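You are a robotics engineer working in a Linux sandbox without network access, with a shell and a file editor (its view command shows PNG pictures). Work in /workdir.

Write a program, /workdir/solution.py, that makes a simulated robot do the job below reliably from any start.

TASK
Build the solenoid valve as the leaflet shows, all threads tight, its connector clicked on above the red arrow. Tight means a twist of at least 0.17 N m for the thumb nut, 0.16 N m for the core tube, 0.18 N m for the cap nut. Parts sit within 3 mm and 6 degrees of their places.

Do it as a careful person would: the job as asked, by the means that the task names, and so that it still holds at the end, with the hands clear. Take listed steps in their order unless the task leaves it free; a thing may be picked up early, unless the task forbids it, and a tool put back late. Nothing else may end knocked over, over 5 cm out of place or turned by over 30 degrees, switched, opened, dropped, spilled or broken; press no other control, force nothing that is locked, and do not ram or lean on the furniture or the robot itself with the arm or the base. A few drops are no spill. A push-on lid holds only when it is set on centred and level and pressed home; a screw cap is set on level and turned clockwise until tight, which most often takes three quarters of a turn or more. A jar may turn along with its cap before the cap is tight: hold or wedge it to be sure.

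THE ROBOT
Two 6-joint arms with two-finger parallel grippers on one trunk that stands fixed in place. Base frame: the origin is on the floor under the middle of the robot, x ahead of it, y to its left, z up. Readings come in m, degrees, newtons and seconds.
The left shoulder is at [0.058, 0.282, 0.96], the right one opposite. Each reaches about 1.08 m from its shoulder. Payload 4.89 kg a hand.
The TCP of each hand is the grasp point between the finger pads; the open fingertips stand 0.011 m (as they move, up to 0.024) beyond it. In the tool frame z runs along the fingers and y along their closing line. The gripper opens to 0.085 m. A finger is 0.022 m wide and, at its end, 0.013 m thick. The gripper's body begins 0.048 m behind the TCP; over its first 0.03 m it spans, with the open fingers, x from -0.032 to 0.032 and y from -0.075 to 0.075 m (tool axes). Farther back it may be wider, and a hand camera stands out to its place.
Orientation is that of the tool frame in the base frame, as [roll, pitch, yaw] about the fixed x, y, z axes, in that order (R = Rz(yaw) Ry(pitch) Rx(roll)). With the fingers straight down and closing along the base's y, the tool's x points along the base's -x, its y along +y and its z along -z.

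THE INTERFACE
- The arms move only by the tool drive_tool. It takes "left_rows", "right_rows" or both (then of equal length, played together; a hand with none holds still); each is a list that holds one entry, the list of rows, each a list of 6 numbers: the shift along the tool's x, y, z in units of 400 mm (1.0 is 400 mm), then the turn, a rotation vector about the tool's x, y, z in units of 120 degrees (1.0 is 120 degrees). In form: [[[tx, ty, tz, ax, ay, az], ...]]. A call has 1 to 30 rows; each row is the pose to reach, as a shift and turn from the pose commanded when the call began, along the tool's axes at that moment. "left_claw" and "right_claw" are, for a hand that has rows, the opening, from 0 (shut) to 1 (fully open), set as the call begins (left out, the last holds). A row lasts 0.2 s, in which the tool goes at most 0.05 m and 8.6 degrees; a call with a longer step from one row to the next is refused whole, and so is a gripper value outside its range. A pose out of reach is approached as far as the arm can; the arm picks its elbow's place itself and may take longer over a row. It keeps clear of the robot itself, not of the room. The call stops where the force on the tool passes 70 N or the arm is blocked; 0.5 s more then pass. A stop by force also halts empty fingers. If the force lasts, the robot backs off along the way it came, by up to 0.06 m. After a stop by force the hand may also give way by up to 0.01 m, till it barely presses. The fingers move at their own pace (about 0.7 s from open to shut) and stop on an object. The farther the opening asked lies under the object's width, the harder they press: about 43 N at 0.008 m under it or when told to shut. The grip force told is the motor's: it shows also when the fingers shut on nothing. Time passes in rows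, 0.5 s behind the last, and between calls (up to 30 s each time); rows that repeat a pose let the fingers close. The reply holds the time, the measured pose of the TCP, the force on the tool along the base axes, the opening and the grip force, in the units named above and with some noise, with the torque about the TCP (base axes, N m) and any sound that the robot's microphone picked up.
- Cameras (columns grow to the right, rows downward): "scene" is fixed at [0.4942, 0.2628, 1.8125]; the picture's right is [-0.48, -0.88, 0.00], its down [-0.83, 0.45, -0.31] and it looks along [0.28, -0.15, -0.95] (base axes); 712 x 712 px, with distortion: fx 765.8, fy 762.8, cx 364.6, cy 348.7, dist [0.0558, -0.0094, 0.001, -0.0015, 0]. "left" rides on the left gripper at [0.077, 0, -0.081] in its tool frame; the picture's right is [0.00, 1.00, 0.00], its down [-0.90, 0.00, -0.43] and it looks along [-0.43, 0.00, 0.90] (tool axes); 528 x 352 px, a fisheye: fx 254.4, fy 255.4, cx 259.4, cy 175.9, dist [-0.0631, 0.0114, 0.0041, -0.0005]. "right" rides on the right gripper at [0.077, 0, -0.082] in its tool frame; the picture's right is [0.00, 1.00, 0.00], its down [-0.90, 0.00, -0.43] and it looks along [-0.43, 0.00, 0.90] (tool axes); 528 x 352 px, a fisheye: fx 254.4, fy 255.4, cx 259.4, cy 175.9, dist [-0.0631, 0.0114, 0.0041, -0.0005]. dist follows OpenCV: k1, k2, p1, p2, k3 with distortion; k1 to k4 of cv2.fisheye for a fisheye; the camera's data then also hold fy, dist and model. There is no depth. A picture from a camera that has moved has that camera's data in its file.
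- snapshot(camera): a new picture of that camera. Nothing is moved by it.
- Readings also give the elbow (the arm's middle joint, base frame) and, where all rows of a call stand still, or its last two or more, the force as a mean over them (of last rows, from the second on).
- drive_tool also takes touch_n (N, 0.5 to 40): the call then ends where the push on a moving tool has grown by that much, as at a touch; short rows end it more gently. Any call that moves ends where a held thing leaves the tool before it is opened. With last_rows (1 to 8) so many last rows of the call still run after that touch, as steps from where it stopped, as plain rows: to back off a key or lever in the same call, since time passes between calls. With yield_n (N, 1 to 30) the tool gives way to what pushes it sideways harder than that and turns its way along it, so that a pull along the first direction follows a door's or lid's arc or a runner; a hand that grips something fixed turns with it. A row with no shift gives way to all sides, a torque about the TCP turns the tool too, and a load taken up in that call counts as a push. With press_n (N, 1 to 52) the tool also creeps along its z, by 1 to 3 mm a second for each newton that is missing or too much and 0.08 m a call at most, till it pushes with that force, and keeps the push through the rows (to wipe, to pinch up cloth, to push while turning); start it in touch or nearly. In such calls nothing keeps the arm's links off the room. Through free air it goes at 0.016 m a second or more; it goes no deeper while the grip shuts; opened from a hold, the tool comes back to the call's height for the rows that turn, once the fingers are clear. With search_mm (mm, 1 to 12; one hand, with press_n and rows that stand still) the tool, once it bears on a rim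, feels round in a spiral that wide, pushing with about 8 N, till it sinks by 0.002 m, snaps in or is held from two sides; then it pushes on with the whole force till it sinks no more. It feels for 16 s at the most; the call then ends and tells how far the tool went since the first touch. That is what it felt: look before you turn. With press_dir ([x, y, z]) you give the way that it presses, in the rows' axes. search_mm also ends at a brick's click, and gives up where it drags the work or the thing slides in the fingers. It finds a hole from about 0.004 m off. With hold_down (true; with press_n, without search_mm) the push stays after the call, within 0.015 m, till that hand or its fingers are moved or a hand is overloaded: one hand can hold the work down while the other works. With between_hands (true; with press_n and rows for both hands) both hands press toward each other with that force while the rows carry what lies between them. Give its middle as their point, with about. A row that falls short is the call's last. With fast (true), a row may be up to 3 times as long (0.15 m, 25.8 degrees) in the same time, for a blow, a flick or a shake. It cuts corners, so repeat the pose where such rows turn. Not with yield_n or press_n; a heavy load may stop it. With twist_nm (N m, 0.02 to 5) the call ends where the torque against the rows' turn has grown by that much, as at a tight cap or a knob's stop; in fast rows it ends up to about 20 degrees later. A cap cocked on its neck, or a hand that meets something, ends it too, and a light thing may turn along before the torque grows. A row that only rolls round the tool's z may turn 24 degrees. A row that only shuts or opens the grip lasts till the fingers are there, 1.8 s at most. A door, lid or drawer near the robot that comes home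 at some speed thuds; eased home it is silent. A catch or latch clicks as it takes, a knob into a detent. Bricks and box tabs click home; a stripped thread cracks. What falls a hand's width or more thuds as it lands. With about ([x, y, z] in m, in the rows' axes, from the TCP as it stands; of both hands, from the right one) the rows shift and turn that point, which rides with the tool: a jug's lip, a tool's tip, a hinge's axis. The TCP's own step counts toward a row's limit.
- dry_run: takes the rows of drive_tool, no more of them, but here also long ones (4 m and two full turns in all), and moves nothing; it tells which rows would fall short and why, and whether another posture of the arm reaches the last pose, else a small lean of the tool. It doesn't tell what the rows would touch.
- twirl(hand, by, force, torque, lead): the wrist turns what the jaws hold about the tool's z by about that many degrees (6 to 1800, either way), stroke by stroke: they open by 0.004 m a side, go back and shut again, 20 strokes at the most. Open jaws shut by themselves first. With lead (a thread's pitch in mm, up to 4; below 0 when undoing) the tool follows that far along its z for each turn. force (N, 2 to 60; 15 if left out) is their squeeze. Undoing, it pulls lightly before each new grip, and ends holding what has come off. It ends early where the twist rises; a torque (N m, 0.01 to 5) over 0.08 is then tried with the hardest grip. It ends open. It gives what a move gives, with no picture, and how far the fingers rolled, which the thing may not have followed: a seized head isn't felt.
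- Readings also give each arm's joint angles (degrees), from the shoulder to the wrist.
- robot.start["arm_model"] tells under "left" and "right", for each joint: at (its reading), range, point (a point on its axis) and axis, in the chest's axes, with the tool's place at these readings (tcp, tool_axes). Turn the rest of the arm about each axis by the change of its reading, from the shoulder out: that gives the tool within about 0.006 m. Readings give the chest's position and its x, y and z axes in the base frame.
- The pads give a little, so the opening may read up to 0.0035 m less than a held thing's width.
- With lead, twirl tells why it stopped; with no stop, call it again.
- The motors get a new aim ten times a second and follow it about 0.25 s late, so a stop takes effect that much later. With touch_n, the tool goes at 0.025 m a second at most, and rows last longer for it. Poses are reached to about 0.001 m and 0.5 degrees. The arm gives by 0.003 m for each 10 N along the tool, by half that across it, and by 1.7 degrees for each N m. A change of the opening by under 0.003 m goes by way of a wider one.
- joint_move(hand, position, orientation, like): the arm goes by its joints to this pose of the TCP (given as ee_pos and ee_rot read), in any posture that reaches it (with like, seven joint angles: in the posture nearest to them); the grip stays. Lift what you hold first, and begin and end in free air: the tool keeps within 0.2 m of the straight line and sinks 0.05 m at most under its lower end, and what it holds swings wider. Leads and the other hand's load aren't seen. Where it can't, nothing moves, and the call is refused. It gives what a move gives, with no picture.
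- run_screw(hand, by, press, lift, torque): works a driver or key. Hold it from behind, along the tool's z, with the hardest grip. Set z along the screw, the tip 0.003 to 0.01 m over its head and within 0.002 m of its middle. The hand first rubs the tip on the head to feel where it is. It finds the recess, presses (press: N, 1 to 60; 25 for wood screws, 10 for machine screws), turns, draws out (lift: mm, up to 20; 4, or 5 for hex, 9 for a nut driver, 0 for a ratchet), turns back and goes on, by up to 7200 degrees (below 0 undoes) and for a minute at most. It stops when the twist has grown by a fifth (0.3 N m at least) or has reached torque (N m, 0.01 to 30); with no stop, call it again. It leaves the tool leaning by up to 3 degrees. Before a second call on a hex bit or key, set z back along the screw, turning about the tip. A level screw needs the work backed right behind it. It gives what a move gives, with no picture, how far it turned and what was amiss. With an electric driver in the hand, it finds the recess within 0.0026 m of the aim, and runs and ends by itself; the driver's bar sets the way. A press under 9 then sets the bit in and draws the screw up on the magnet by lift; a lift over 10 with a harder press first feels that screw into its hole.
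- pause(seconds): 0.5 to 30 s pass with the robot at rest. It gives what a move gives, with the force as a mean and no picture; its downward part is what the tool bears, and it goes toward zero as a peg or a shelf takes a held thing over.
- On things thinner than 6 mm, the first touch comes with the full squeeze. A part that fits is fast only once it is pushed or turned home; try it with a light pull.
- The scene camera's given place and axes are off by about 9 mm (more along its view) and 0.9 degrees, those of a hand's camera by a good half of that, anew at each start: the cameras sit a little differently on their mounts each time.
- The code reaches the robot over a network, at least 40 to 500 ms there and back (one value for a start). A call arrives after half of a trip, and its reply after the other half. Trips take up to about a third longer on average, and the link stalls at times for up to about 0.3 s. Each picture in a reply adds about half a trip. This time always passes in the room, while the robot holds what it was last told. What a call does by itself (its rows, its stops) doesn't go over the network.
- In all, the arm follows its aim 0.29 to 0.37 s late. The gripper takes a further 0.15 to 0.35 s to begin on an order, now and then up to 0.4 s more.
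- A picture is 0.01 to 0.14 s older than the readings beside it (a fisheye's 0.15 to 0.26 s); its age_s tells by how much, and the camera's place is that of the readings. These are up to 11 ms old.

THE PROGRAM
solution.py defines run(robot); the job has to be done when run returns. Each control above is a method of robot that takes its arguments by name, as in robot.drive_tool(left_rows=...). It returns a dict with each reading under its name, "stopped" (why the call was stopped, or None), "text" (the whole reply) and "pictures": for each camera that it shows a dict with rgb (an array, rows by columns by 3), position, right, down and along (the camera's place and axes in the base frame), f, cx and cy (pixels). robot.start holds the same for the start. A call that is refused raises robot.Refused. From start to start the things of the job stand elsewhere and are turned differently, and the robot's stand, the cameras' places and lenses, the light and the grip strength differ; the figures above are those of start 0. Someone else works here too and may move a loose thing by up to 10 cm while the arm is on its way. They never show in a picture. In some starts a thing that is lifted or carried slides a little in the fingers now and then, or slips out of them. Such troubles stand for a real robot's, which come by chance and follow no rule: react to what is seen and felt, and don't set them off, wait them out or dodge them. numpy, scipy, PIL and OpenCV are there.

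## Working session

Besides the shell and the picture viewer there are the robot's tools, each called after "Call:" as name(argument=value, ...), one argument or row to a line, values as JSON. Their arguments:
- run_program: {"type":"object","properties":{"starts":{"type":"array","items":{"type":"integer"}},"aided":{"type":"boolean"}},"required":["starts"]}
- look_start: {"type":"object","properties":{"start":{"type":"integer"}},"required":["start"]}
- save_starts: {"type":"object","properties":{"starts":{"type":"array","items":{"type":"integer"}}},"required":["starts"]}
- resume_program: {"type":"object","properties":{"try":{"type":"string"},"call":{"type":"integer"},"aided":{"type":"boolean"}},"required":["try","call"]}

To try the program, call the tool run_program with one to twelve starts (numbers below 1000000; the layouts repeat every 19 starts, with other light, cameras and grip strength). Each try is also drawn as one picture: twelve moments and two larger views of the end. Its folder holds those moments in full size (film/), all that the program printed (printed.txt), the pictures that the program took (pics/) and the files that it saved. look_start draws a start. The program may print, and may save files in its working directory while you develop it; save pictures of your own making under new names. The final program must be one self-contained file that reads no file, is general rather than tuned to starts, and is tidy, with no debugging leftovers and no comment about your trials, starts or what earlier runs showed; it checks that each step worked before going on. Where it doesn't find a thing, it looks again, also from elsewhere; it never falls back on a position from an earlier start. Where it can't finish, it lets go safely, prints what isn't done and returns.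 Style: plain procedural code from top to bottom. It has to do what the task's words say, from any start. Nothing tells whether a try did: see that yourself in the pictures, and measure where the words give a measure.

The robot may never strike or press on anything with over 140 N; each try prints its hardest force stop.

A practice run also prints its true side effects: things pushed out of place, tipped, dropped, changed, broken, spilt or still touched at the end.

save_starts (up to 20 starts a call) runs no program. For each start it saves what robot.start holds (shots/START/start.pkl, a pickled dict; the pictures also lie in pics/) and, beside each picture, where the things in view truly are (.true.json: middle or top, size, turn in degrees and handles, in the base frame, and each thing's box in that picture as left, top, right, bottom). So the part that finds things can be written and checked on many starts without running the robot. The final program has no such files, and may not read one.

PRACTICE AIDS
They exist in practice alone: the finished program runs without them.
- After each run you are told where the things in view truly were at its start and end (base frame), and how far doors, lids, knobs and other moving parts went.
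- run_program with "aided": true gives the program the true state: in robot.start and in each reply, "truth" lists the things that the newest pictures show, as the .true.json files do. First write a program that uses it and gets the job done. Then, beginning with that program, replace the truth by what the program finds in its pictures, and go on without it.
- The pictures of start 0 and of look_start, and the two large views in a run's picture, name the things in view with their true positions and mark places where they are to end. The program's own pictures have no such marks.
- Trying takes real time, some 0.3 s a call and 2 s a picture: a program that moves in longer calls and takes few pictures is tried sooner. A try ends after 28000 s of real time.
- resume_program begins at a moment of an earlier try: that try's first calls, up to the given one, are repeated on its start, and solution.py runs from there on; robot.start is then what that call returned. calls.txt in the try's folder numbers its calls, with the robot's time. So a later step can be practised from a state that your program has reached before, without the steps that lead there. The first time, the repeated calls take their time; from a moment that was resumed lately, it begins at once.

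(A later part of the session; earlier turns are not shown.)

```bash
cd /workdir; cat src/a_head.py src/b_vision.py
```

```text
"""Builds the solenoid valve of the leaflet. Lengths are in mm, angles in degrees."""
import math
from collections import namedtuple
from functools import lru_cache
from itertools import islice
from types import SimpleNamespace

import cv2
import numpy as np
from scipy.spatial.transform import Rotation

HANDS = ('left', 'right')
S = SimpleNamespace()   # the robot, its newest readings and all that has been found out


# ---------------------------------------------------------------- frames and shapes

def frame(shift=(0, 0, 0), turn=(0, 0, 0)):
    T = np.eye(4)
    T[:3, :3] = cv2.Rodrigues(np.radians(np.asarray(turn, float)))[0]
    T[:3, 3] = shift
    return T


def inv(T):
    return np.linalg.inv(T)


def apply(T, points):
    return points @ T[:3, :3].T + T[:3, 3]


def wrap(angle, period=360):
    return (angle + period / 2) % period - period / 2


def norm(v):
    return np.linalg.norm(v, axis=-1)


def yaw_of(T):
    return math.degrees(math.atan2(T[1, 0], T[0, 0]))


def tilt_of(T):
    return math.degrees(math.acos(np.clip(T[2, 2], -1, 1)))


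def apart(a, b):
    return math.dist(a[:2], b[:2])


def heading(yaw):
    return np.array([math.cos(math.radians(yaw)), math.sin(math.radians(yaw)), 0])


def box(half_x, half_y, corner, z0, z1, x=0, y=0):
    """A shape is a tuple of such upright prisms; the last number tells solid from hollow."""
    return x, y, half_x, half_y, corner, z0, z1, 1


def rod(radius, z0, z1, x=0):
    return box(radius, radius, radius, z0, z1, x)


def bore(radius, z0, z1, x=0):
    return x, 0, radius, radius, radius, z0 - 0.01, z1 + 0.01, -1


def inside(shape, P, skin=0.15):
    found = np.zeros(P.shape[:-1], bool)
    for x, y, hx, hy, corner, z0, z1, sign in shape:
        off = np.hypot(np.maximum(abs(P[..., 0] - x) - hx + corner, 0),
                       np.maximum(abs(P[..., 1] - y) - hy + corner, 0)) - corner
        hit = (off < -sign * skin) & (P[..., 2] > z0 + sign * skin) & (P[..., 2] < z1 - sign * skin)
        found = found | hit if sign > 0 else found & ~hit
    return found


@lru_cache(None)
def outline(prism, step):
    """Evenly spaced points round a prism's cross-section, and the tangents there."""
    x, y, hx, hy, corner = prism[:5]
    angle = (np.arange(257) + 0.5) * np.pi / 128
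    normal = np.c_[np.cos(angle), np.sin(angle)]
    path = (x, y) + np.sign(normal) * (hx - corner, hy - corner) + corner * normal
    run = np.r_[0, np.cumsum(norm(np.diff(path, axis=0)))]
    at = np.linspace(0, run[-1], 4 * max(3, round(run[-1] / step / 4)), endpoint=False)
    points, ahead = (np.c_[np.interp(s, run, path[:, 0]), np.interp(s, run, path[:, 1])] for s in (at, at + 0.05))
    return points, (ahead - points) / norm(ahead - points)[:, None]


@lru_cache(400)
def seen_edges(shape, eye, step):
    """Points and tangents of the rims and side contours that an eye can see (shape's frame)."""
    eye, points, tangents = np.array(eye), [], []
    for prism in shape:
        rim, along = outline(prism, step)
        for z in prism[5:7]:
            points.append(np.c_[rim, np.full(len(rim), z)])
            tangents.append(np.c_[along, np.zeros(len(rim))])
        if prism[7] > 0:
            fine = outline(prism, 0.5)[0]
            ray, middle = fine - eye[:2], prism[:2] - eye[:2]
            side = np.arctan2(middle[0] * ray[:, 1] - middle[1] * ray[:, 0], ray @ middle)
            heights = np.arange(prism[5] + step / 2, prism[6], step)
            for i in (side.argmin(), side.argmax()):
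                points.append(np.c_[np.tile(fine[i], (len(heights), 1)), heights])
                tangents.append(np.tile((0, 0, 1.0), (len(heights), 1)))
    points, tangents = np.vstack(points), np.vstack(tangents)
    ray = (eye - points) / norm(eye - points)[:, None]
    keep = inside(shape, points, -0.2) & (norm(np.cross(ray, tangents)) > 0.3)
    keep[keep] = ~hidden(shape, points[keep], eye)
    return points[keep], tangents[keep]


def hidden(shape, points, eye):
    ray = (eye - points) / norm(eye - points)[:, None]
    return inside(shape, points[:, None] + np.r_[0, np.geomspace(0.6, 90, 28)][:, None] * ray[:, None]).any(1)


@lru_cache(None)
def cloud(shape, step):
    """Points all over the outside of a shape."""
    points = []
    for prism in (p for p in shape if p[7] > 0):
        rim = outline(prism, step)[0]
        for z in np.linspace(prism[5], prism[6], math.ceil((prism[6] - prism[5]) / step) + 1):
            points.append(np.c_[rim, np.full(len(rim), z)])
        for share in np.arange(0, 1, step / max(prism[2:4])):
            ring = prism[:2] + share * (outline(prism, step / max(share, 0.01))[0] - prism[:2])
            points += [np.c_[ring, np.full(len(ring), z)] for z in prism[5:7]]
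    return np.vstack(points)


def tip_reach(gap):
    """How far the fingertips stand beyond the TCP."""
    return math.sqrt(57.15 ** 2 - (gap / 2 - 5.85) ** 2) - 32.85


def hand_shape(gap):
    """Fingers, knuckles, inner and outer links, palm, body, wrist and camera in the tool frame."""
    half, tip = round(gap) / 2, tip_reach(round(gap))
    jaws = [prism for side in (-1, 1) for prism in (box(11.5, 7, 1, tip - 42, tip, 0, side * (half + 6.5)),
                                                    box(14, 13, 1, tip - 62, tip - 40, 0, side * (half + 16)),
                                                    box(20, 9, 1, -70, tip - 40, 0, side * (half + 7)),
                                                    box(14, 11, 1, -70, -33, 0, side * 64))]
    return (*jaws, box(22, 40, 5, -60, -48), box(33, 64 + half / 4, 20, -100, -48), rod(46, -300, -62),
            box(35, 24, 5, -125, -60, 67))


# ---------------------------------------------------------------- the parts

STUD = 48.4     # the studs' distance from the valve's axis
PLUG = 36.4     # the plug's distance from the coil's axis, on the side of the red arrow (-y)

SHAPES = {
    'valve body': (box(85, 48, 0.5, 0, 7.5), box(60.2, 28.1, 4, 7.5, 39.8), bore(20.2, 34.2, 39.8),
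                   bore(10, 16.5, 34.2), rod(3, 39.8, 59.3, STUD), rod(3, 39.8, 59.3, -STUD)),
    'strainer': (rod(9, 0, 16.8), bore(6.5, 0, 16.8)),
    'diaphragm': (rod(18.9, 0.3, 3), rod(13, 3, 5), rod(5.8, 5, 16.6)),
    'large spring': (rod(8.4, 0, 16.5), bore(7, 0, 16.5)),
    'bonnet': (box(60.1, 28, 4, 0, 7.5), rod(17.6, 7.5, 21.2), rod(10.5, 21.2, 29.5), bore(8, 22, 29.5),
               bore(3.75, 0, 7.5, STUD), bore(3.75, 0, 7.5, -STUD)),
    'thumb nut': (rod(12.1, 10.1, 22), rod(6.4, 0, 10.1), bore(3.4, 0, 22)),
    'plunger': (rod(6.8, 0, 31.8), rod(3.4, 31.8, 38.5)),
    'small spring': (rod(5.9, 0, 14.5), bore(4.7, 0, 14.5)),
    'core tube': (rod(9.4, 12.1, 60.7), rod(16.5, 0, 12.1), rod(3.3, 60.7, 73.7)),
    'coil': (box(22, 22, 6, 0, 41.9), box(13.7, 13.4, 1, 0, 11.4, 0, -35.4),
             box(7, 4.7, 1, 11.4, 18.8, 0, -PLUG), bore(10.2, 0, 41.9)),
    'coil ring': (rod(16, 0, 8.4), bore(10.5, 0, 8.4)),
    'cap nut': (rod(13.6, 0, 11.4), rod(9, 11.4, 14.8), bore(3.4, 0, 10)),
    'connector': (box(12.7, 10.85, 1.5, 0, 29.7), box(5.3, 5.5, 1, 14.5, 21.5, 0, -16.3), rod(3.7, 29.7, 29.9)),
}
# How much redder, bluer and brighter than the mat each part looks (logarithms).
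COLOURS = {'valve body': (0.18, -0.27, -0.2), 'strainer': (0.08, -0.03, -0.17), 'diaphragm': (0.21, -0.31, -0.46),
           'large spring': (0.05, -0.02, -0.25), 'bonnet': (0.23, -0.42, -0.04), 'thumb nut': (0.08, -0.03, 0),
           'plunger': (0.02, 0.02, -0.67), 'small spring': (0.06, -0.02, -0.22), 'core tube': (0.12, -0.17, -0.12),
           'coil': (0.09, -0.02, -0.79), 'coil ring': (-0.16, 0.38, -0.44), 'cap nut': (0.21, -0.39, -0.02),
           'connector': (0.09, -0.06, -0.23)}
EITHER_WAY_UP = ('strainer', 'large spring', 'small spring', 'coil ring')

# How an upright part is held: which of its prisms, and how far up it the fingertips end.
GRIPS = {'valve body': (1, 13), 'strainer': (0, 10.5), 'diaphragm': (2, 8), 'large spring': (0, 3.5),
         'bonnet': (1, 9.5), 'thumb nut': (0, 10), 'plunger': (0, 11), 'small spring': (0, 2), 'core tube': (0, 25),
         'coil': (0, 15), 'coil ring': (0, 1.8), 'cap nut': (0, 2), 'connector': (0, 12)}

# The leaflet's steps. Heights are those of the part's foot over the bench: where it enters, where it stops while
# it is held, and where it ends. A thread needs a twist (N m); tips is the fingertips' height while it is run down,
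# and rim their height on the part's widest rim.
Step = namedtuple('Step', 'name mouth stop seat x y twist tips rim', defaults=(0,) * 5)
STEPS = (Step('strainer', 34.2, 29.3, 16.3),
         Step('diaphragm', 39.8, 34, 34),
         Step('large spring', 50.8, 40, 39.2),
         Step('bonnet', 59.5, 39.9, 39.9),
         Step('thumb nut', 59.5, 54.2, 47.6, x=STUD, twist=0.17, tips=63.5, rim=59),
         Step('thumb nut', 59.5, 54.2, 47.6, x=-STUD, twist=0.17, tips=63.5, rim=59),
         Step('plunger', 69.5, 61.9, 61.9),
         Step('small spring', 100.5, 95, 93.7),
         Step('core tube', 108.3, 66.1, 62, twist=0.16, tips=90, rim=67.5),
         Step('coil', 122.7, 74.6, 74.6),
         Step('coil ring', 122.7, 116.8, 116.8),
         Step('cap nut', 135.7, 132.4, 125.8, twist=0.18, tips=129, rim=128),
         Step('connector', 93.5, 92, 86.6, y=-PLUG))
PITCH = 1.0     # of all threads
TIGHT = 0.26    # N m, well over what each thread needs
DRAG = 3.2      # how far the coil turns along while the cap nut is tightened


# ---------------------------------------------------------------- pictures

def make_view(hand, picture, tool_pose, gap):
    """A picture with its camera, a map of its edges' directions (as doubled angles), and where it shows bare mat."""
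    given = np.eye(4)
    u, _, v = np.linalg.svd(np.array([picture['right'], picture['down'], picture['along']]).T)
    given[:3, :3], given[:3, 3] = u @ v, np.asarray(picture['position']) * 1000
    rgb = picture['rgb'].astype(np.float32)
    level = np.sqrt(cv2.GaussianBlur(rgb, (0, 0), 0.6) + 10)
    gx, gy = cv2.Scharr(level, -1, 1, 0) / 16, cv2.Scharr(level, -1, 0, 1) / 16
    energy = (gx * gx + gy * gy).sum(2)
    field = np.dstack([(gx * gx - gy * gy).sum(2), (2 * gx * gy).sum(2)]) / (energy + 0.35)[..., None]
    view = SimpleNamespace(hand=hand, given=given, rgb=rgb, field=field, tool=tool_pose, gap=gap,
                           focal=np.array([picture['f'], picture['fy']]), dist=np.asarray(picture['dist']),
                           centre=np.array([picture['cx'], picture['cy']]))
    view.fingers = grown(silhouette(view, hand_shape(gap)[:-3], tool_pose), 3)
    view.mat = bare_mat(view, energy)
    view.blurred = lru_cache(2)(lambda blur: cv2.GaussianBlur(field, (0, 0), blur))
    return view


def grown(image, radius):
    return cv2.dilate(image, cv2.getStructuringElement(cv2.MORPH_ELLIPSE, (2 * radius + 1,) * 2))


def tint(rgb):
    """How red and how blue a colour is, whatever its brightness."""
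    level = np.log(rgb + 12)
    return level[..., ::2] - level[..., 1:2]


def bare_mat(view, energy):
    """The wide, smooth stretches of the picture that have the mat's colour."""
    rough = cv2.GaussianBlur(energy, (0, 0), 0.8)
    colour = cv2.GaussianBlur(view.rgb, (0, 0), 1.2)
    tints = tint(colour)
    bench = np.stack(np.meshgrid(np.arange(620, 1100, 8), np.arange(S.wall + 70, 560, 8), [S.table]), -1).reshape(-1, 3)
    uv, sighted = in_sight(view, bench[norm(bench - camera(view)[:3, 3]).argsort()])
    likely = tuple(np.int32(uv[sighted][:900]).T[::-1])
    plain = (rough < 0.18 + 3 * np.median(rough[likely])) & (colour[..., 1] > 25) & (colour.min(2) < 240)
    plain &= norm(tints - np.median(tints[likely][plain[likely]], 0)) < 0.13
    _, patches, stats, _ = cv2.connectedComponentsWithStats(1 - grown(np.uint8(~plain), 1), connectivity=4)
    return grown(np.uint8((stats[patches, 4] > 2500) & (patches > 0)), 2)


def silhouette(view, shape, pose):
    mask = np.zeros(view.rgb.shape[:2], np.uint8)
    to_camera = inv(camera(view)) @ pose
    for prism in (p for p in shape if p[7] > 0):
        rim = outline(prism, 3)[0]
        ends = np.vstack([np.c_[rim, np.full(len(rim), z)] for z in prism[5:7]])
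        corners = np.int32(pixels(view, apply(to_camera, ends)) * 16)
        cv2.fillConvexPoly(mask, cv2.convexHull(corners), 1, shift=4)
    return mask


def camera(view):
    return view.given @ S.mount[view.hand]


def pixels(view, Q):
    """Fisheye projection of points given in the camera's frame."""
    k = view.dist
    r = np.hypot(Q[..., 0], Q[..., 1]) + 1e-9
    angle = np.arctan2(r, Q[..., 2])
    a2 = angle * angle
    scale = angle * (1 + a2 * (k[0] + a2 * (k[1] + a2 * (k[2] + a2 * k[3])))) / r
    return Q[..., :2] * scale[..., None] * view.focal + view.centre


def sample(image, uv, how=cv2.INTER_LINEAR):
    return cv2.remap(image, uv.astype(np.float32), None, how)


def in_sight(view, points):
    """The pixels of base-frame points, and which of them lie in the picture and not behind the fingers."""
    Q = apply(inv(camera(view)), points)
    uv = pixels(view, Q)
    framed = ((uv > 4) & (uv < np.array(view.rgb.shape[1::-1]) - 5)).all(-1) & (Q[..., 2] > 0.52 * norm(Q))
    column, row = np.moveaxis(np.int32(uv + 0.5) * framed[..., None], -1, 0)
    local = apply(inv(view.tool), points)
    between = (abs(local[..., 1]) < view.gap / 2 - 1) & (norm(local) < 60)
    return uv, framed & (between | (view.fingers[row, column] == 0))


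def model_edges(view, shape, pose, step, cover=()):
    """The edges of a posed shape in a view: points, pixels, pixel normals, and the pixels' change with the points."""
    eye = camera(view)
    points, tangents = seen_edges(shape, tuple(np.rint(apply(inv(pose), eye[:3, 3]) / 6) * 6 + 0.1), step)
    points, tangents = apply(pose, points), tangents @ pose[:3, :3].T
    uv, keep = in_sight(view, points)
    for other, other_pose in cover:
        keep &= ~hidden(other, apply(inv(other_pose), points), apply(inv(other_pose), eye[:3, 3]))
    points, tangents, uv = points[keep], tangents[keep], uv[keep]
    slope = (pixels(view, apply(inv(eye), points[:, None] + 0.01 * np.eye(3))) - uv[:, None]) / 0.01
    along = np.einsum('ni,nij->nj', tangents, slope)
    return points, uv, np.c_[-along[:, 1], along[:, 0]] / norm(along)[:, None], slope


def edge_support(view, uv, normals, field=None):
    """For each point: near 1 where the picture has an edge with that normal, near 0 on plain or rough ground."""
    found = sample(view.field if field is None else field, uv)
    return found[..., 0] * (normals[:, 0] ** 2 - normals[:, 1] ** 2) + found[..., 1] * 2 * normals.prod(1)


def edge_offsets(view, uv, normals, window):
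    """How far along its normal the edge near each point lies, in pixels, and how sure that is."""
    s = np.arange(-2.5 * window - 1, 2.5 * window + 1.01, 0.25)
    profile = sample(view.rgb, uv[:, None] + s[:, None] * normals[:, None], cv2.INTER_CUBIC)
    rise = norm(profile[:, 4:] - profile[:, :-4]) / np.sqrt(profile.mean(2).clip(0)[:, 2:-2] + 10)
    weight = rise ** 3 * np.exp(-0.5 * (s[2:-2] / window) ** 2) + 1e-9
    weight /= weight.sum(1)[:, None]
    peak = (weight * rise).sum(1)
    return weight @ s[2:-2], peak ** 2 / (peak ** 2 + 1.5 ** 2)


def edge_scores(views, shape, pose, cover=()):
    """How well the views bear out each of evenly spaced points on a posed shape's edges."""
    found = [edge_support(view, uv[None], normals)[0] for view in views
             for _, uv, normals, _ in [model_edges(view, shape, pose, 1.5, cover)] if len(uv)]
    return np.concatenate(found) if found else np.zeros(1)


def support(views, shape, pose, cover=()):
    return float(edge_scores(views, shape, pose, cover).mean())


def slide(views, shape, pose, reach, step=1.0, cover=()):
    """The best level shift of a pose, searched on a grid; gives the pose and its support."""
    ticks = np.arange(-reach, reach + 0.1, step)
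    shifts = np.stack(np.meshgrid(ticks, ticks), -1).reshape(-1, 2)
    total, count = np.zeros(len(shifts)), 1e-6
    for view in views:
        _, uv, normals, slope = model_edges(view, shape, pose, max(2.0, shape[0][2] / 10), cover)
        if len(uv):
            field = view.blurred(math.ceil(2 * step * np.abs(slope[:, :2]).max()) / 4)
            total += edge_support(view, uv + np.tensordot(shifts, slope[:, :2], (1, 1)), normals, field).sum(1)
            count += len(uv)
    best = total.argmax()
    return frame((*shifts[best], 0)) @ pose, total[best] / count


def fit(views, shape, pose, give, windows=(2, 1.5, 1, 1, 0.7, 0.7), cover=(), mount_give=(0,) * 6):
    """Draws a pose onto the pictured edges. give: how far it may go along and about x, y, z (base axes).
    With mount_give the camera's seat on the hand is fitted too."""
    stiffness = 0.5 / (np.r_[give, mount_give] + 1e-6) ** 2
    gone = np.zeros(12)
    for window in windows:
        rows, offsets, weights = [], [], []
        for view in views:
            points, uv, normals, slope = model_edges(view, shape, pose, 1.0 + shape[0][2] / 60, cover)
            if len(uv):
                pull = np.einsum('nij,nj->ni', slope, normals)
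                eye = camera(view)
                on_camera = pull @ eye[:3, :3]
                rows.append(np.c_[pull, np.radians(np.cross(points - pose[:3, 3], pull)),
                                  -on_camera, -np.radians(np.cross(apply(inv(eye), points), on_camera))])
                offset, sure = edge_offsets(view, uv, normals, window)
                offsets.append(offset)
                weights.append(sure)
        if not rows:
            break
        J, offset, sure = np.vstack(rows), np.concatenate(offsets), np.concatenate(weights)
        change = np.zeros(12)
        for _ in range(3):
            weight = sure / (1 + ((offset - J @ change) / (0.6 * window)) ** 2)
            change = np.linalg.solve(J.T @ (J * weight[:, None]) + np.diag(stiffness),
                                     J.T @ (weight * offset) - stiffness * gone)
        gone += change
        pose = frame(pose[:3, 3] + change[:3], change[3:6]) @ frame(-pose[:3, 3]) @ pose
        if any(mount_give):
            S.mount[views[0].hand] = S.mount[views[0].hand] @ frame(change[6:9], change[9:])
    return pose
```

```bash
cd /workdir; cat src/c_motion.py
```

```text
# ---------------------------------------------------------------- moving a hand

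class Trouble(Exception):
    """A step did not go as meant."""


def tool(hand):
    pose = frame(np.array(S.last[hand + '_ee_pos']) * 1000)
    pose[:3, :3] = Rotation.from_euler('xyz', S.last[hand + '_ee_rot'], degrees=True).as_matrix()
    return pose


def gap(hand):
    return S.last[hand + '_finger_gap'] * 1000


def force(hand):
    return np.array(S.last.get(hand + '_mean force') or S.last[hand + '_contact_force'])


def tool_at(stance):
    """A stance is x, y, z, yaw and lean. With yaw 0 the camera is on the robot's side and lean tips the fingers ahead."""
    return frame(stance[:3], (0, 0, stance[3])) @ frame(turn=(0, 180 - stance[4], 0))


def stance_of(hand):
    pose, joints = tool(hand), S.last[hand + '_joint angles']
    wound = (joints[6] - joints[0]) * (1 if hand == 'left' else -1)
    yaw = wound + wrap(math.degrees(math.atan2(-pose[0, 1], pose[1, 1])) - wound)
    return np.r_[pose[:3, 3], yaw, math.degrees(math.atan2(-pose[2, 0], -pose[2, 2]))]


def drive(hand, steps, opening=None, **stops):
    """Plays poses given relative to the tool; tells why the call stopped early, if it did."""
    rows = [[*(T[:3, 3] / 400), *(Rotation.from_matrix(T[:3, :3]).as_rotvec(degrees=True) / 120)] for T in steps]
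    order = {hand + '_rows': [np.round(rows, 7).tolist()]}
    if opening is not None:
        order[hand + '_claw'] = float(np.clip(opening / 85, 0, 1))
    S.last = S.robot.drive_tool(**order, **stops)
    return S.last['stopped']


def follow(hand, stances, opening=None, **stops):
    """Plays stances, one a row."""
    for first in range(0, len(stances), 28):
        back = inv(tool(hand))
        stopped = drive(hand, [back @ tool_at(stance) for stance in stances[first:first + 28]], opening, **stops)
        if stopped:
            raise Trouble(f'the {hand} hand was stopped: {stopped}')
    if 5 < norm(tool(hand)[:3, 3] - stances[-1][:3]) < 20:
        shift(hand, stances[-1][:3] - tool(hand)[:3, 3], 4, touch_n=8)
    if norm(tool(hand)[:3, 3] - stances[-1][:3]) > 8:
        raise Trouble(f'the {hand} hand fell short of its aim')


def shift(hand, way, pace=40, **stops):
    """Shifts the tool along the base axes without turning it."""
    way = tool(hand)[:3, :3].T @ way
    count = int(np.clip(math.ceil(norm(way) / pace), 1, 29))
    return drive(hand, [frame(way * min(k + 1, count) / count) for k in range(count + 1)], **stops)


def set_fingers(hand, opening):
    drive(hand, [np.eye(4)] * 3, opening)


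def centre(hand, point, goal, within):
    """Nudges the tool till a point of it stands over the goal. Single moves scatter, so the readings decide."""
    for attempt in range(10):
        pose = tool(hand)
        miss = np.r_[goal[:2] - apply(pose, point)[:2], 0]
        if norm(miss) < within * (1 + attempt / 10):
            return
        way, hop = pose[:3, :3].T @ miss * (1 if norm(miss) > 1.2 else 0.6), pose[2, :3] * 2.5
        drive(hand, [frame(way + hop), frame(way), frame(way)])


def look(hand):
    picture = S.robot.snapshot(camera=hand)['pictures'][hand]
    return make_view(hand, picture, tool(hand), gap(hand))


# ---------------------------------------------------------------- reach and room

CELL = 2
GROUND = np.stack(np.meshgrid(np.arange(300, 1400, CELL), np.arange(-900, 900, CELL), [0], indexing='ij'), -1)[:, :, 0]
MARGINS = (2, 4, 8, 12, 20)
SIDE = {'left': 1, 'right': -1}
HUB = np.array([200, 0])    # toward here a hand gains reach and gets clear of the wall


def cells(points):
    index = np.rint((points[..., :2] - GROUND[0, 0, :2]) / CELL).astype(int)
    return index[..., 0].clip(0, GROUND.shape[0] - 1), index[..., 1].clip(0, GROUND.shape[1] - 1)


def heights(without=(), trim=0):
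    """A map of how high things stand on the bench. The clutter's outline is drawn wide; trim takes some of that off."""
    tops = -grown(-S.clutter, trim // CELL)
    for thing in S.things:
        if not any(thing is other for other in without):
            points = apply(thing.pose, cloud(shape_of(thing), 1.5))
            np.maximum.at(tops, cells(points), points[:, 2] - S.table)
    return tops


def terrain(without=(), trim=0):
    """That map, widened by each of the margins."""
    tops = heights(without, trim)
    return {margin: grown(tops, margin // CELL) for margin in MARGINS}


def bearing(hand, place):
    return math.degrees(math.atan2(*(place[:2] - S.shoulder[hand][:2])[::-1]))


def wrist_joints(hand, stance, spare=0):
    """Places along the forearm and wrist at a stance, or None if the arm can't take it with so many mm to spare."""
    axis = tool_at(stance)[:3, 2]
    wrist = stance[:3] - 242 * axis
    ray = wrist - S.shoulder[hand]
    pan = bearing(hand, wrist) + SIDE[hand] * math.degrees(math.asin(min(1, 133 / norm(ray[:2]))))
    across = heading(pan + 90)
    out = np.cross(axis, across)
    knuckle = wrist - 100 * out / norm(out)
    arm = knuckle + SIDE[hand] * 133 * across - S.shoulder[hand]
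    forearm = S.shoulder[hand] + np.outer((1, 0.87, 0.74), arm)
    if not 260 < norm(arm) < 814 - spare or abs(stance[3] - pan) > 164 - min(spare, 12) or \
            min(forearm[0, 1] - 78 - spare, wrist[1] - 105, stance[1] - 110) < S.wall:
        return None
    return np.vstack([forearm, wrist, knuckle, knuckle - 25 * out, (knuckle + forearm[0]) / 2])


def bulk(hand, stance, opening, load=None):
    """Points on the arm, the hand and what it holds, with their heights over the bench. None if out of reach."""
    joints = wrist_joints(hand, stance)
    if joints is None:
        return None
    pose = tool_at(stance)
    points = [apply(pose, cloud(hand_shape(opening), 7)), *(joints[:, None] + cloud((rod(42, -46, 0),), 14))]
    if load:
        points.append(apply(pose @ load.in_tool, cloud(shape_of(load), 5)))
    return np.vstack(points) - (0, 0, S.table)


def room(hand, stance, opening, maps, load=None):
    """The widest margin that the hand keeps from all things at a stance; 0 if it doesn't fit or reach."""
    points = bulk(hand, stance, opening, load)
    if points is None:
        return 0
    at = cells(points)
    return max([margin for margin in MARGINS if (maps[margin][at] - points[:, 2]).max() < 0.5 or
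                not maps[margin][at].any()], default=0)


def slack(name):
    """How high a held part is kept over all things, for it may slide down in the fingers."""
    return 6 + min(20, max(prism[6] for prism in SHAPES[name]) - GRIPS[name][1])


def floors(hand, way, opening, maps, load):
    """How low the tool may pass at each stance of a way, with a wide, a middling and a narrow margin round things."""
    found = np.full((3, len(way)), np.inf)
    for i, stance in enumerate(way):
        height = min(stance[2], S.table + 130)
        points = bulk(hand, np.r_[stance[:2], height, stance[3:]], opening, load)
        if points is not None:
            at = cells(points)
            found[:, i] = [height + (maps[margin][at] - points[:, 2]).max() for margin in (12, 8, 4)]
    return found


def route(hand, goal, opening, maps, load=None):
    """Stances that lead over all things to just above the goal, no higher than needed. None if there is no way.
    A load is carried round things where that keeps it lower. Where need be, the hand draws back to turn."""
    start, best = stance_of(hand), (np.inf, None)
    lift, run = slack(load.name) if load else 18, goal - start
    across = np.r_[-run[1], run[0], 0, 0, 0] / 100
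    for pull, bends in ((0, (0, 12, -12, 24, -24, 40, -40) if load and apart(start, goal) > 80 else (0,)), (130, (0,))):
        for bend in bends:
            corners = np.array([start, start + run / 4 + bend * across, goal - run / 4 + bend * across, goal])
            if pull:
                corners[1:3] = [np.r_[s[:2] + pull * (HUB - s[:2]) / apart(HUB, s), s[2:]] for s in (start, goal)]
            way = resampled(corners * (1, 1, 0, 1, 1), 12, 6)
            way[:, 2] = np.linspace(start[2], goal[2], len(way))
            for tightness, floor in enumerate(floors(hand, way, opening, maps, load) + lift):
                floor = np.maximum(floor, np.r_[start[2], np.zeros(len(way) - 2), goal[2]] if load else way[:, 2])
                floor = np.minimum(np.maximum.accumulate(floor), np.maximum.accumulate(floor[::-1])[::-1])
                floor = (floor - 14 * abs(np.arange(len(way)) - np.arange(len(way))[:, None])).max(1)
                path = np.c_[way[:, :2], floor, way[:, 3:]]
                cost = floor.max() + floor[-1] + floor.mean() + 90 * tightness + pull + abs(bend) / 4
                if cost < best[0] and all(wrist_joints(hand, stance) is not None for stance in path):
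                    best = cost, path
        if best[0] < 3 * max(start[2], goal[2]) + 340:
            break
    return best[1]


def resampled(corners, pace, turn):
    run = np.diff(corners, axis=0)
    rows = np.r_[0, np.cumsum(np.maximum(norm(run[:, :3]) / pace, norm(run[:, 3:]) / turn) + 1e-9)]
    at = np.linspace(0, rows[-1], math.ceil(rows[-1]) + 1)
    return np.array([np.interp(at, rows, column) for column in corners.T]).T


def travel(hand, goal, opening=85, without=()):
    """Takes a hand over all things to a stance, or to as little above it as is clear of them."""
    other = HANDS[hand == 'left']
    if apart(tool(other)[:3, 3], parking(other)) > 30 and apart(goal, parking(hand)) > 30:
        travel(other, parking(other))
    load = S.held[hand]
    opening = gap(hand) if load else opening
    path = route(hand, goal, max(opening, gap(hand)), terrain([load, *without]), load)
    if path is None:
        raise Trouble(f'no free way for the {hand} hand')
    pace = 16 if load else 36
    rows = np.vstack([resampled(np.array([stance_of(hand), path[0]]), pace, 7), resampled(path, pace, 7.6), path[-1]])
    if load:
        follow(hand, rows[1:])
        check_grip(hand)
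    else:
        if abs(opening - gap(hand)) > 3 and path[0, 2] > stance_of(hand)[2] + 3:
            shift(hand, (0, 0, path[0, 2] - stance_of(hand)[2]))
            rows = np.vstack([resampled(path, pace, 7.6), path[-1]])
        follow(hand, np.vstack([rows[1:], rows[-1]]), opening)


def parking(hand):
    return np.array([430, 380 * SIDE[hand], S.table + 240, 0, 0])


def check_grip(hand):
    if gap(hand) < S.held[hand].width - 3:
        name, S.held[hand] = S.held[hand].name, None
        raise Trouble(f'the {name} is not in the fingers')
```

```bash
cd /workdir; cat src/d_survey.py
```

```text
# ---------------------------------------------------------------- finding the things

def new_thing(name, pose, extra=()):
    return SimpleNamespace(name=name, pose=pose, extra=extra)


def shape_of(thing):
    """A thing's shape; the valve's grows with what is built on it."""
    return SHAPES[thing.name] + thing.extra


def middle_of(thing):
    return apply(thing.pose, cloud(SHAPES[thing.name], 3)).mean(0)


def is_round(prism):
    return prism[2] == prism[4]


@lru_cache(None)
def rest_poses(name):
    """The ways in which a part can lie on the bench, upright first."""
    points, poses = cloud(SHAPES[name], 1.0), [np.eye(4)]
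    for spin in (0,) if is_round(SHAPES[name][0]) else (0, 90, 180, 270):
        profile = apply(frame(turn=(0, 0, spin)), points)[:, ::2]
        hull = cv2.convexHull(np.float32(profile))[:, 0]
        for a, b in zip(hull, np.roll(hull, -1, 0)):
            tilt = math.degrees(math.atan2(*(b - a)[::-1]))
            stable = norm(b - a) > 7.5 and 0.05 < (profile.mean(0) - a) @ (b - a) / norm(b - a) ** 2 < 0.95
            if stable and (20 < tilt < 175 or abs(tilt) > 175 and spin == 0 and name not in EITHER_WAY_UP):
                turned = frame(turn=(0, tilt, 0)) @ frame(turn=(0, 0, spin))
                lying = apply(turned, points)
                poses.append(frame(-np.r_[lying.mean(0)[:2], lying[:, 2].min()]) @ turned)
    return poses


def set_aside(views, things):
    """Splits into patches what the views show besides the mat, the fingers and these things."""
    for view in views:
        known = sum((silhouette(view, shape_of(thing), thing.pose) for thing in things), np.zeros_like(view.mat))
        view.known = (grown(known, 3) > 0) | (view.fingers > 0)
        view.patches = cv2.connectedComponents(np.uint8(~view.known & (view.mat == 0)))[1]


def ground_cover(views, things):
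    """For each cell of the bench: whether it is seen past these things, and whether it is seen to be bare."""
    set_aside(views, things)
    bare, seen, ground = 0, 0, np.float32(GROUND + (0, 0, S.table + 3))
    for view in views:
        uv, sighted = map(np.concatenate, zip(*(in_sight(view, strip) for strip in np.array_split(ground, 20))))
        ray = camera(view)[:3, 3] - ground
        weight = sighted * (ray[..., 2] / norm(ray)) ** 3 * (sample(np.uint8(view.known), uv, cv2.INTER_NEAREST) == 0)
        bare, seen = bare + weight * sample(view.mat, uv, cv2.INTER_NEAREST), seen + weight
    return seen > 0.06, (seen > 0.06) & (bare > 0.25 * seen)


def lumps(seen, bare):
    """The middles and radii of the covered patches of the bench, leaving out its edges and the like."""
    covered = np.uint8(seen & ~bare & (abs(GROUND[..., 0] - 850) < 290) & (GROUND[..., 1] > S.wall + 72) & (GROUND[..., 1] < 660))
    lines = sum(cv2.morphologyEx(covered, cv2.MORPH_OPEN, np.ones(size)) for size in ((1, 141), (141, 1)))
    depth = cv2.distanceTransform(np.uint8(covered > lines), cv2.DIST_L2, 5) * CELL
    peaks, found = (depth == grown(depth, 4)) & (depth > 4.9), []
    for radius, place in sorted(zip(depth[peaks], GROUND[peaks].tolist()), reverse=True):
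        if all(apart(place, other) > 1.3 * wide + 4 for other, wide in found):
            found.append((place, radius))
    return [(np.array(place) + (0, 0, S.table), radius) for place, radius in found]


def nearest(views, place, count):
    """The views that show a place best."""
    corners = place + np.array([(12, 0, 0), (-12, 0, 0), (0, 12, 0), (0, -12, 0), (0, 0, 25)])
    clear = [view for view in views if in_sight(view, corners)[1].all()]
    far = [norm(camera(view)[:3, 3] - place) for view in clear]
    return [clear[i] for i in np.argsort(far)[:count] if far[i] < min(far) + 170]


def colour_of(view, mask):
    """How much redder, bluer and brighter than the mat round it a part of a picture is."""
    x, y, width, height = cv2.boundingRect(mask)
    crop = np.s_[max(y - 20, 0):y + height + 20, max(x - 20, 0):x + width + 20]
    core, mat, rgb = cv2.erode(mask[crop], np.ones((3, 3))) > 0, view.mat[crop] > 0, view.rgb[crop]
    if not (core.any() and mat.any()):
        return np.zeros(3)
    red, green, blue = np.log((rgb[core].mean(0) + 12) / (np.median(rgb[mat], 0) + 12))
    return np.array([red - green, blue - green, green])


def colour_fit(name, colour):
    odd = (colour - COLOURS[name]) / (np.array((0.08, 0.08, 0.35)) + 0.3 * np.abs(COLOURS[name]))
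    return math.exp(-0.25 * odd @ odd)


def could_be(views, place, names):
    """Those parts that the patch at a place may be, going by its size and colour where it shows smallest."""
    found = []
    for view in views:
        uv, sighted = in_sight(view, place + (0, 0, 4))
        column, row = np.int32(uv + 0.5)
        if sighted and view.patches[row, column]:
            mask = np.uint8(view.patches == view.patches[row, column])
            found.append((math.sqrt(mask.sum()) * norm(camera(view)[:3, 3] - place) / view.focal[0], colour_of(view, mask)))
    size, colour = min(found, key=lambda f: f[0], default=(0, np.zeros(3)))
    spans = {name: np.sort(np.ptp(cloud(SHAPES[name], 3), axis=0)) for name in names}
    return [name for name, span in spans.items() if colour_fit(name, colour) > 0.25 and
            0.55 * math.sqrt(span[0] * span[1]) < size < 1.5 * math.sqrt(span[1] * span[2]) + 12]


def has_bright_rim(views, pose):
    """Tells the strainer from the large spring, which stands as wide and as high."""
    ring, gleam = np.array([heading(angle) for angle in range(0, 360, 15)]), []
    for view in views:
        rim, hole = (sample(view.rgb, in_sight(view, apply(pose, radius * ring + (0, 0, 16.6)))[0][None])[0].mean(1) + 12
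                     for radius in (7.8, 2.5))
        gleam.append(np.percentile(rim, 30) / hole.mean())
    return np.mean(gleam) > 1.45


def looks_fit(views, name, shape, pose):
    """How well the colour within a posed part's outline suits that part, from 0 to 1."""
    colour = np.mean([colour_of(view, np.uint8(silhouette(view, shape, pose) > view.known)) for view in views], 0)
    twin = name in ('strainer', 'large spring') and tilt_of(pose) < 5 and has_bright_rim(views, pose) != (name == 'strainer')
    return colour_fit(name, colour) / (1 + twin)


def likeness(views, name, shape, pose):
    """How well a posed part explains far views: by its edges, by filling its patch of the picture, and by colour."""
    fills, showing = [], []
    for view in views:
        mask = np.uint8(silhouette(view, shape, pose) > view.known)
        labels = view.patches[mask > 0]
        if labels.any():
            left, top, width, height = cv2.boundingRect(mask)
            crop = np.s_[max(top - 20, 0):top + height + 20, max(left - 20, 0):left + width + 20]
            beyond = np.isin(view.patches[crop], labels[labels > 0]) > grown(mask[crop], 3)
            fills.append((labels > 0).sum() / (len(labels) + beyond.sum()))
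            showing.append(view)
    if not fills:
        return 0.0
    fill = np.mean(sorted(fills)[len(fills) // 3:]) * len(fills) / len(views)
    return support(views, shape, pose) * fill * looks_fit(showing, name, shape, pose)


def turns(shape, pose):
    """Whether it shows when a shape in this pose is turned on the bench."""
    return not is_round(shape[0]) or 5 < tilt_of(pose) < 175


def placings(views, shape, place, rest, reach):
    """The rough poses near a place in which a shape that rests this way fits the views' edges best."""
    yaws = range(0, 360, 6 if shape[0][2] > 50 else 15) if turns(shape, rest) else (0,)
    poses, scores = zip(*(slide(views[:2 if any(yaws) else None], shape, frame(place, (0, 0, yaw)) @ rest, reach,
                                max(1.5, reach / 12)) for yaw in yaws))
    return [poses[i] for i in np.argsort(scores)[::-1] if scores[i] >= max(scores[i - 1], scores[(i + 1) % len(yaws)])][:3]


def refined(views, shape, pose):
    return fit(views, shape, slide(views, shape, pose, 4)[0], (3, 3, 0, 0, 0, 8 * turns(shape, pose)), (3, 2, 1.5, 1))


def weigh(views, name, place, rests, reach):
    """A part's best pose near a place in close views, and the weight of all the edges that speak for it."""
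    shape = SHAPES[name]
    poses = [refined(views, shape, pose) for rest in rests for pose in placings(views, shape, place, rest, reach)]
    weights = [(edge_scores(views, shape, pose) - 0.2).sum() * (1 if tilt_of(pose) < 5 else 0.9) for pose in poses]
    pose = poses[np.argmax(weights)]
    return pose, max(weights) * looks_fit(views, name, shape, pose)


def identify(views, name, place, reach):
    """The pose in which close views show a part near a place; None if they show nothing there, or another part.
    Only after a mishap may it lie otherwise than upright."""
    shape = SHAPES[name]
    pose, weight = weigh(views, name, place, rest_poses(name)[:None if S.sweeps > 1 else 1], reach)
    rivals = [weigh(views, other, place, [np.eye(4)], reach)[1]
              for other in could_be(views, place, {step.name for step in STEPS[S.done:]} - {name})]
    note('examined', name, weight, support(views, shape, pose), looks_fit(views, name, shape, pose), np.array(rivals))
    if support(views, shape, pose) < (0.15 if 'spring' in name else 0.27) or looks_fit(views, name, shape, pose) < 0.25 or \
            max(rivals, default=0) > 1.25 * weight + 15:
        return None
    return fit(views, shape, pose, (2, 2, 0, 0, 0, 3 * turns(shape, pose)), (1, 0.7, 0.7))


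def doubts(name, place):
    """One, and one more for each time that a hand has gone for this part at this place before."""
    return 1 + sum(name == other and apart(place, there) < 20 for other, there in S.tried)


def recognise(views, things, wanted, least):
    """Adds to the things those wanted parts that seem to stand on the bench, the likeliest first."""
    offers = []
    for place, radius in lumps(*ground_cover(views, things)) if wanted else ():
        chosen = nearest(views, place, 4)
        for name in could_be(chosen, place, set(wanted)):
            shape = SHAPES[name] + (S.valve.extra if name == 'valve body' else ())
            wide, long = (max(pick(prism[2:4]) for prism in SHAPES[name]) for pick in (min, max))
            for pose in placings(chosen, shape, place, np.eye(4), long - wide + 14) if wide / 2 < radius < wide + 16 else ():
                if likeness(chosen, name, shape, pose) > 0.02:
                    pose = refined(chosen, shape, pose)
                    offers.append((likeness(chosen, name, shape, pose) / doubts(name, place), pose, name))
    for score, pose, name in sorted(offers, key=lambda offer: -offer[0]):
        thing = new_thing(name, pose, S.valve.extra if name == 'valve body' else ())
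        if score > least and name in wanted and all(apart(middle_of(thing), middle_of(other)) > 18 for other in things):
            wanted.remove(name)
            things.append(thing)
            note('seen', name, round(score, 2), pose[:3, 3], round(yaw_of(pose)), round(tilt_of(pose)))


def clutter_of(seen, bare, things):
    """How high to take all else on the bench to be: like the leaflet, it rises behind its front edge.
    A patch that only hugs a known thing is that thing's shadow."""
    beside = np.zeros_like(bare)
    for thing in things:
        points = apply(thing.pose, cloud(shape_of(thing), 2))
        covered = np.zeros(bare.shape, np.uint8)
        covered[cells(points)] = 1
        beside |= cv2.distanceTransform(1 - covered, cv2.DIST_L2, 5) * CELL < 16 + 0.3 * np.ptp(points[:, 2])
    unknown = np.uint8(~bare & (seen | (grown(np.uint8(beside), 8) == 0)) & np.maximum.accumulate(bare, 0))
    patches = cv2.connectedComponents(cv2.morphologyEx(unknown, cv2.MORPH_OPEN, np.ones((4, 4))))[1]
    unknown = np.isin(patches, patches[(patches > 0) & ~beside])
    rows = np.arange(len(GROUND))[:, None]
    depth = (rows - np.maximum.accumulate(np.where(unknown, 0, rows), 0)) * CELL
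    return np.float32(unknown * np.minimum(15 + 1.9 * depth, np.where(GROUND[..., 0] > 850, 280, 45)))


def sweep(hand, number):
    """Pictures of a hand's half of the bench; each sweep looks from other places."""
    side, aside, height = SIDE[hand], (0, 70, -50)[number % 3], S.table + (160, 140, 180)[number % 3]
    end = 520 if hand == 'left' else -S.wall - 200
    plan = [(660, y, 90) for y in np.linspace(end, 30, 4)] + [(850, y, -90) for y in np.linspace(100, end - 40, 3)]
    return [view_from(hand, (x, side * (y + aside), height, side * (yaw - aside / 2), 0)) for x, y, yaw in plan]


def view_from(hand, stance):
    """A picture from a stance, or from as near to it as the arm gets freely."""
    stance, maps = np.array(stance, float), terrain()
    for _ in range(20):
        raised = stance + (0, 0, 40, 0, 0)
        if wrist_joints(hand, raised, 4) is not None and room(hand, raised, 85, maps) >= 12:
            break
        way, facing = (480, 270 * SIDE[hand]) - stance[:2], bearing(hand, stance) + 11 * SIDE[hand]
        stance[:3] += (*12 * way / norm(way), 6)
        stance[3] = np.clip(stance[3], facing - 150, facing + 150)
    travel(hand, stance)
    return look(hand)


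def find_wall():
    """A wall stands just beyond the bench's right end, which shows as a long straight edge."""
    ys, borne, count = np.arange(-850, -450, 1.5), 0, 8
    lines = np.stack(np.meshgrid(np.arange(630, 1000, 5.0), ys, [S.table]), -1)[:, :, 0]
    for x, height in ((740, 230), (780, 150), (680, 190)):
        view = view_from('right', (x, -320, S.table + height, 0, 0))
        uv, sighted = in_sight(view, lines)
        along = np.gradient(uv, axis=1)
        double = 2 * np.arctan2(along[..., 0], -along[..., 1])
        borne += ((sample(view.field, uv) * np.dstack([np.cos(double), np.sin(double)])).sum(2) * sighted).sum(1)
        count += sighted.sum(1)
        score = borne / count
        end = ys[score.argmax()]
        note('wall', end, score.max(), score[abs(ys - end) > 12].max())
        if score.max() > 0.1 + 1.3 * score[abs(ys - end) > 12].max():
            S.wall = end - 55
            return
    raise Trouble('the end of the bench is not to be seen')


def find_valve(views):
    """Looks for the valve in the views, and tells whether it is there. Its arrow is taken to face as before."""
    found = []
    recognise(views, found, ['valve body'], 0.28)
    if found:
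        turned = S.valve.pose is not None and abs(wrap(yaw_of(found[0].pose) - yaw_of(S.valve.pose))) > 90
        S.valve.pose, S.sighted = found[0].pose @ frame(turn=(0, 0, 180 * turned)), {}
    return bool(found)


def search(views, name, sure):
    """Looks closely at the patches that the sure things don't explain, the likeliest first, till one is the part."""
    offers, tried, reach = [], [], 8 + np.ptp(cloud(SHAPES[name], 3), axis=0).max() / 3.5
    for place, radius in lumps(*ground_cover(views, sure)):
        if radius < 35 and nearest(views, place, 3):
            pose, weight = weigh(nearest(views, place, 3), name, place, rest_poses(name), reach)
            offers.append((weight / doubts(name, place), np.r_[middle_of(new_thing(name, pose))[:2], S.table]))
    for weight, place in sorted(offers, key=lambda offer: -offer[0]):
        if len(tried) < 6 and all(apart(place, other) > 20 for other in tried):
            tried.append(place)
            close = views_round(HANDS[int(place[1] < 0)], place)
            set_aside(close, sure)
            part = new_thing(name, identify(close, name, place, 12))
            note('searched', name, place, weight, part.pose is not None)
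            if part.pose is not None:
                S.things = [part] + [thing for thing in S.things if thing is S.valve or
                                     thing.name != name and apart(middle_of(thing), middle_of(part)) > 14]
                S.clutter = clutter_of(*ground_cover(views + close, S.things), S.things)
                return


def survey():
    """Finds the valve and all parts that are still to be built, and maps what else stands on the bench."""
    if S.wall == GROUND[0, 0, 1]:
        find_wall()
    views = [view for hand in HANDS for view in sweep(hand, S.sweeps)]
    S.sweeps += 1
    half = len(views) // 2
    if not (find_valve(views) if S.calibrated else find_valve(views[:half]) or find_valve(views[half:])):
        raise Trouble('the valve body is not to be seen')
    if not S.calibrated:
        S.things = [S.valve]
        S.clutter = np.maximum(clutter_of(*ground_cover(views, S.things), S.things), 80)
        calibrate()
    sure, wanted, needed = [S.valve], [step.name for step in STEPS[S.done:]], STEPS[S.done].name
    recognise(views, sure, wanted, 0.35)
    S.things = list(sure)
    recognise(views, S.things, wanted, 0.16)
    S.clutter = clutter_of(*ground_cover(views, S.things), S.things)
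    if not S.placed and needed not in [thing.name for thing in (sure if S.sweeps > 1 else S.things)]:
        search(views, needed, sure)


def arrow_side(views, pose):
    """1 if the red arrow shows on the -y side of this pose of the valve, -1 if on the other, 0 if on neither."""
    patch, counts = np.array([(x, y, 7.5) for x in range(-12, 13) for y in range(-47, -29)]), [0, 0]
    for view in views:
        for side in (0, 1):
            uv, sighted = in_sight(view, apply(pose @ frame(turn=(0, 0, 180 * side)), patch))
            tints = tint(sample(view.rgb, uv[None])[0])
            counts[side] += (sighted & (tints[:, 0] > 0.55) & (tints[:, 0] + tints[:, 1] > 0.35)).sum()
    note('arrow', *counts)
    return int(counts[0] > 3 * counts[1] + 30) - int(counts[1] > 3 * counts[0] + 30)


def views_of(hand, place, plan):
    """Pictures from stances given as distance ahead and aside, height, yaw and lean, as the arm faces a place."""
    facing = bearing(hand, place) + 9 * SIDE[hand]
    return [view_from(hand, (*(place + ahead * heading(facing) + aside * heading(facing + 90) + (0, 0, height)),
                             facing + yaw, lean)) for ahead, aside, height, yaw, lean in plan]


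def views_round(hand, place):
    """Close pictures of a place on the bench, from above and from either side."""
    return views_of(hand, place, ((77, 0, 80, 0, 0), (0, 20, 75, -90, 0), (0, -20, 75, 90, 0)))


def seat_camera(views, pose):
    """Fits a hand camera's seat and the valve body's pose to views of the body; gives that pose."""
    shape, hand, mount_give, tries = SHAPES['valve body'], views[0].hand, (4, 4, 4, 0.5, 0.5, 0.5), []
    for seat in [(x, y, 0) for x in (-7, 0, 7) for y in (-7, 0, 7)]:
        S.mount[hand] = frame(seat)
        tried = slide(views[1::2], shape, pose, 20, 2)[0]
        tried = fit(views[1::2], shape, tried, (9, 9, 0, 0, 0, 3), (6, 4, 3, 2), mount_give=mount_give)
        tries.append((support(views[1::2], shape, tried), S.mount[hand], tried))
    _, S.mount[hand], pose = max(tries, key=lambda t: t[0])
    pose = fit(views, shape, pose, (9, 9, 0, 0, 0, 3), (4, 3, 2, 1.5), mount_give=mount_give)
    return fit(views, shape, pose, (3, 3, 1, 0, 0, 1), (2, 1.5, 1, 1, 0.7, 0.7, 0.7), mount_give=mount_give)


def calibrate():
    """Finds from pictures of the valve body how each camera really sits on its hand, and where the arrow is."""
    for hand in HANDS:
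        views = views_of(hand, S.valve.pose[:3, 3],
                         ((-30, 0, 110, 0, 35), (0, -60, 110, -20, 0), (0, 0, 100, -45, 0), (0, 0, 100, -135, 0),
                          (-60, 0, 150, -155, 0), (0, 60, 110, 20, 0), (0, 0, 100, 45, 0), (0, 0, 100, 135, 0)))
        pose = seat_camera(views, frame((0, 0, S.table - S.valve.pose[2, 3])) @ S.valve.pose)
        scores = [support([view], SHAPES['valve body'], pose) for view in views]
        note('calibrated', hand, pose[:3, 3], yaw_of(pose), S.mount[hand][:3, 3], np.array(scores))
        if min(scores) < max(0.35, 0.7 * np.median(scores)):
            S.mount[hand] = np.eye(4)
            raise Trouble('the pictures of the valve body disagree')
        side = arrow_side(views, pose)
        if not side:
            raise Trouble('the red arrow is not to be seen')
        S.valve.pose = S.sighted[hand] = pose @ frame(turn=(0, 0, 90 - 90 * side))
        S.level[hand] = pose[2, 3]
    S.calibrated = True


def sight_valve(hand):
    """The valve's pose as this arm's own readings have it."""
    if hand not in S.sighted:
        shape, pose = shape_of(S.valve), S.valve.pose.copy()
        pose[2, 3] = S.level[hand]
        views = views_of(hand, pose[:3, 3], [(0, 0, 100, yaw, 0) for yaw in (-135, -45, 45, 135)])
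        pose = fit(views, shape, slide(views, shape, pose, 12, 1.5)[0], (3, 3, 0, 0, 0, 4), (4, 3, 2, 1.5, 1, 0.7, 0.7))
        note('sighted', hand, pose[:3, 3], yaw_of(pose), support(views, shape, pose))
        if support(views, shape, pose) < 0.4:
            raise Trouble('the valve is not where it was')
        if arrow_side(views, pose) < 0:
            S.valve.pose = pose @ frame(turn=(0, 0, 180))
            raise Trouble('the valve has been turned round')
        S.valve.pose = S.sighted[hand] = pose
    return S.sighted[hand]
```

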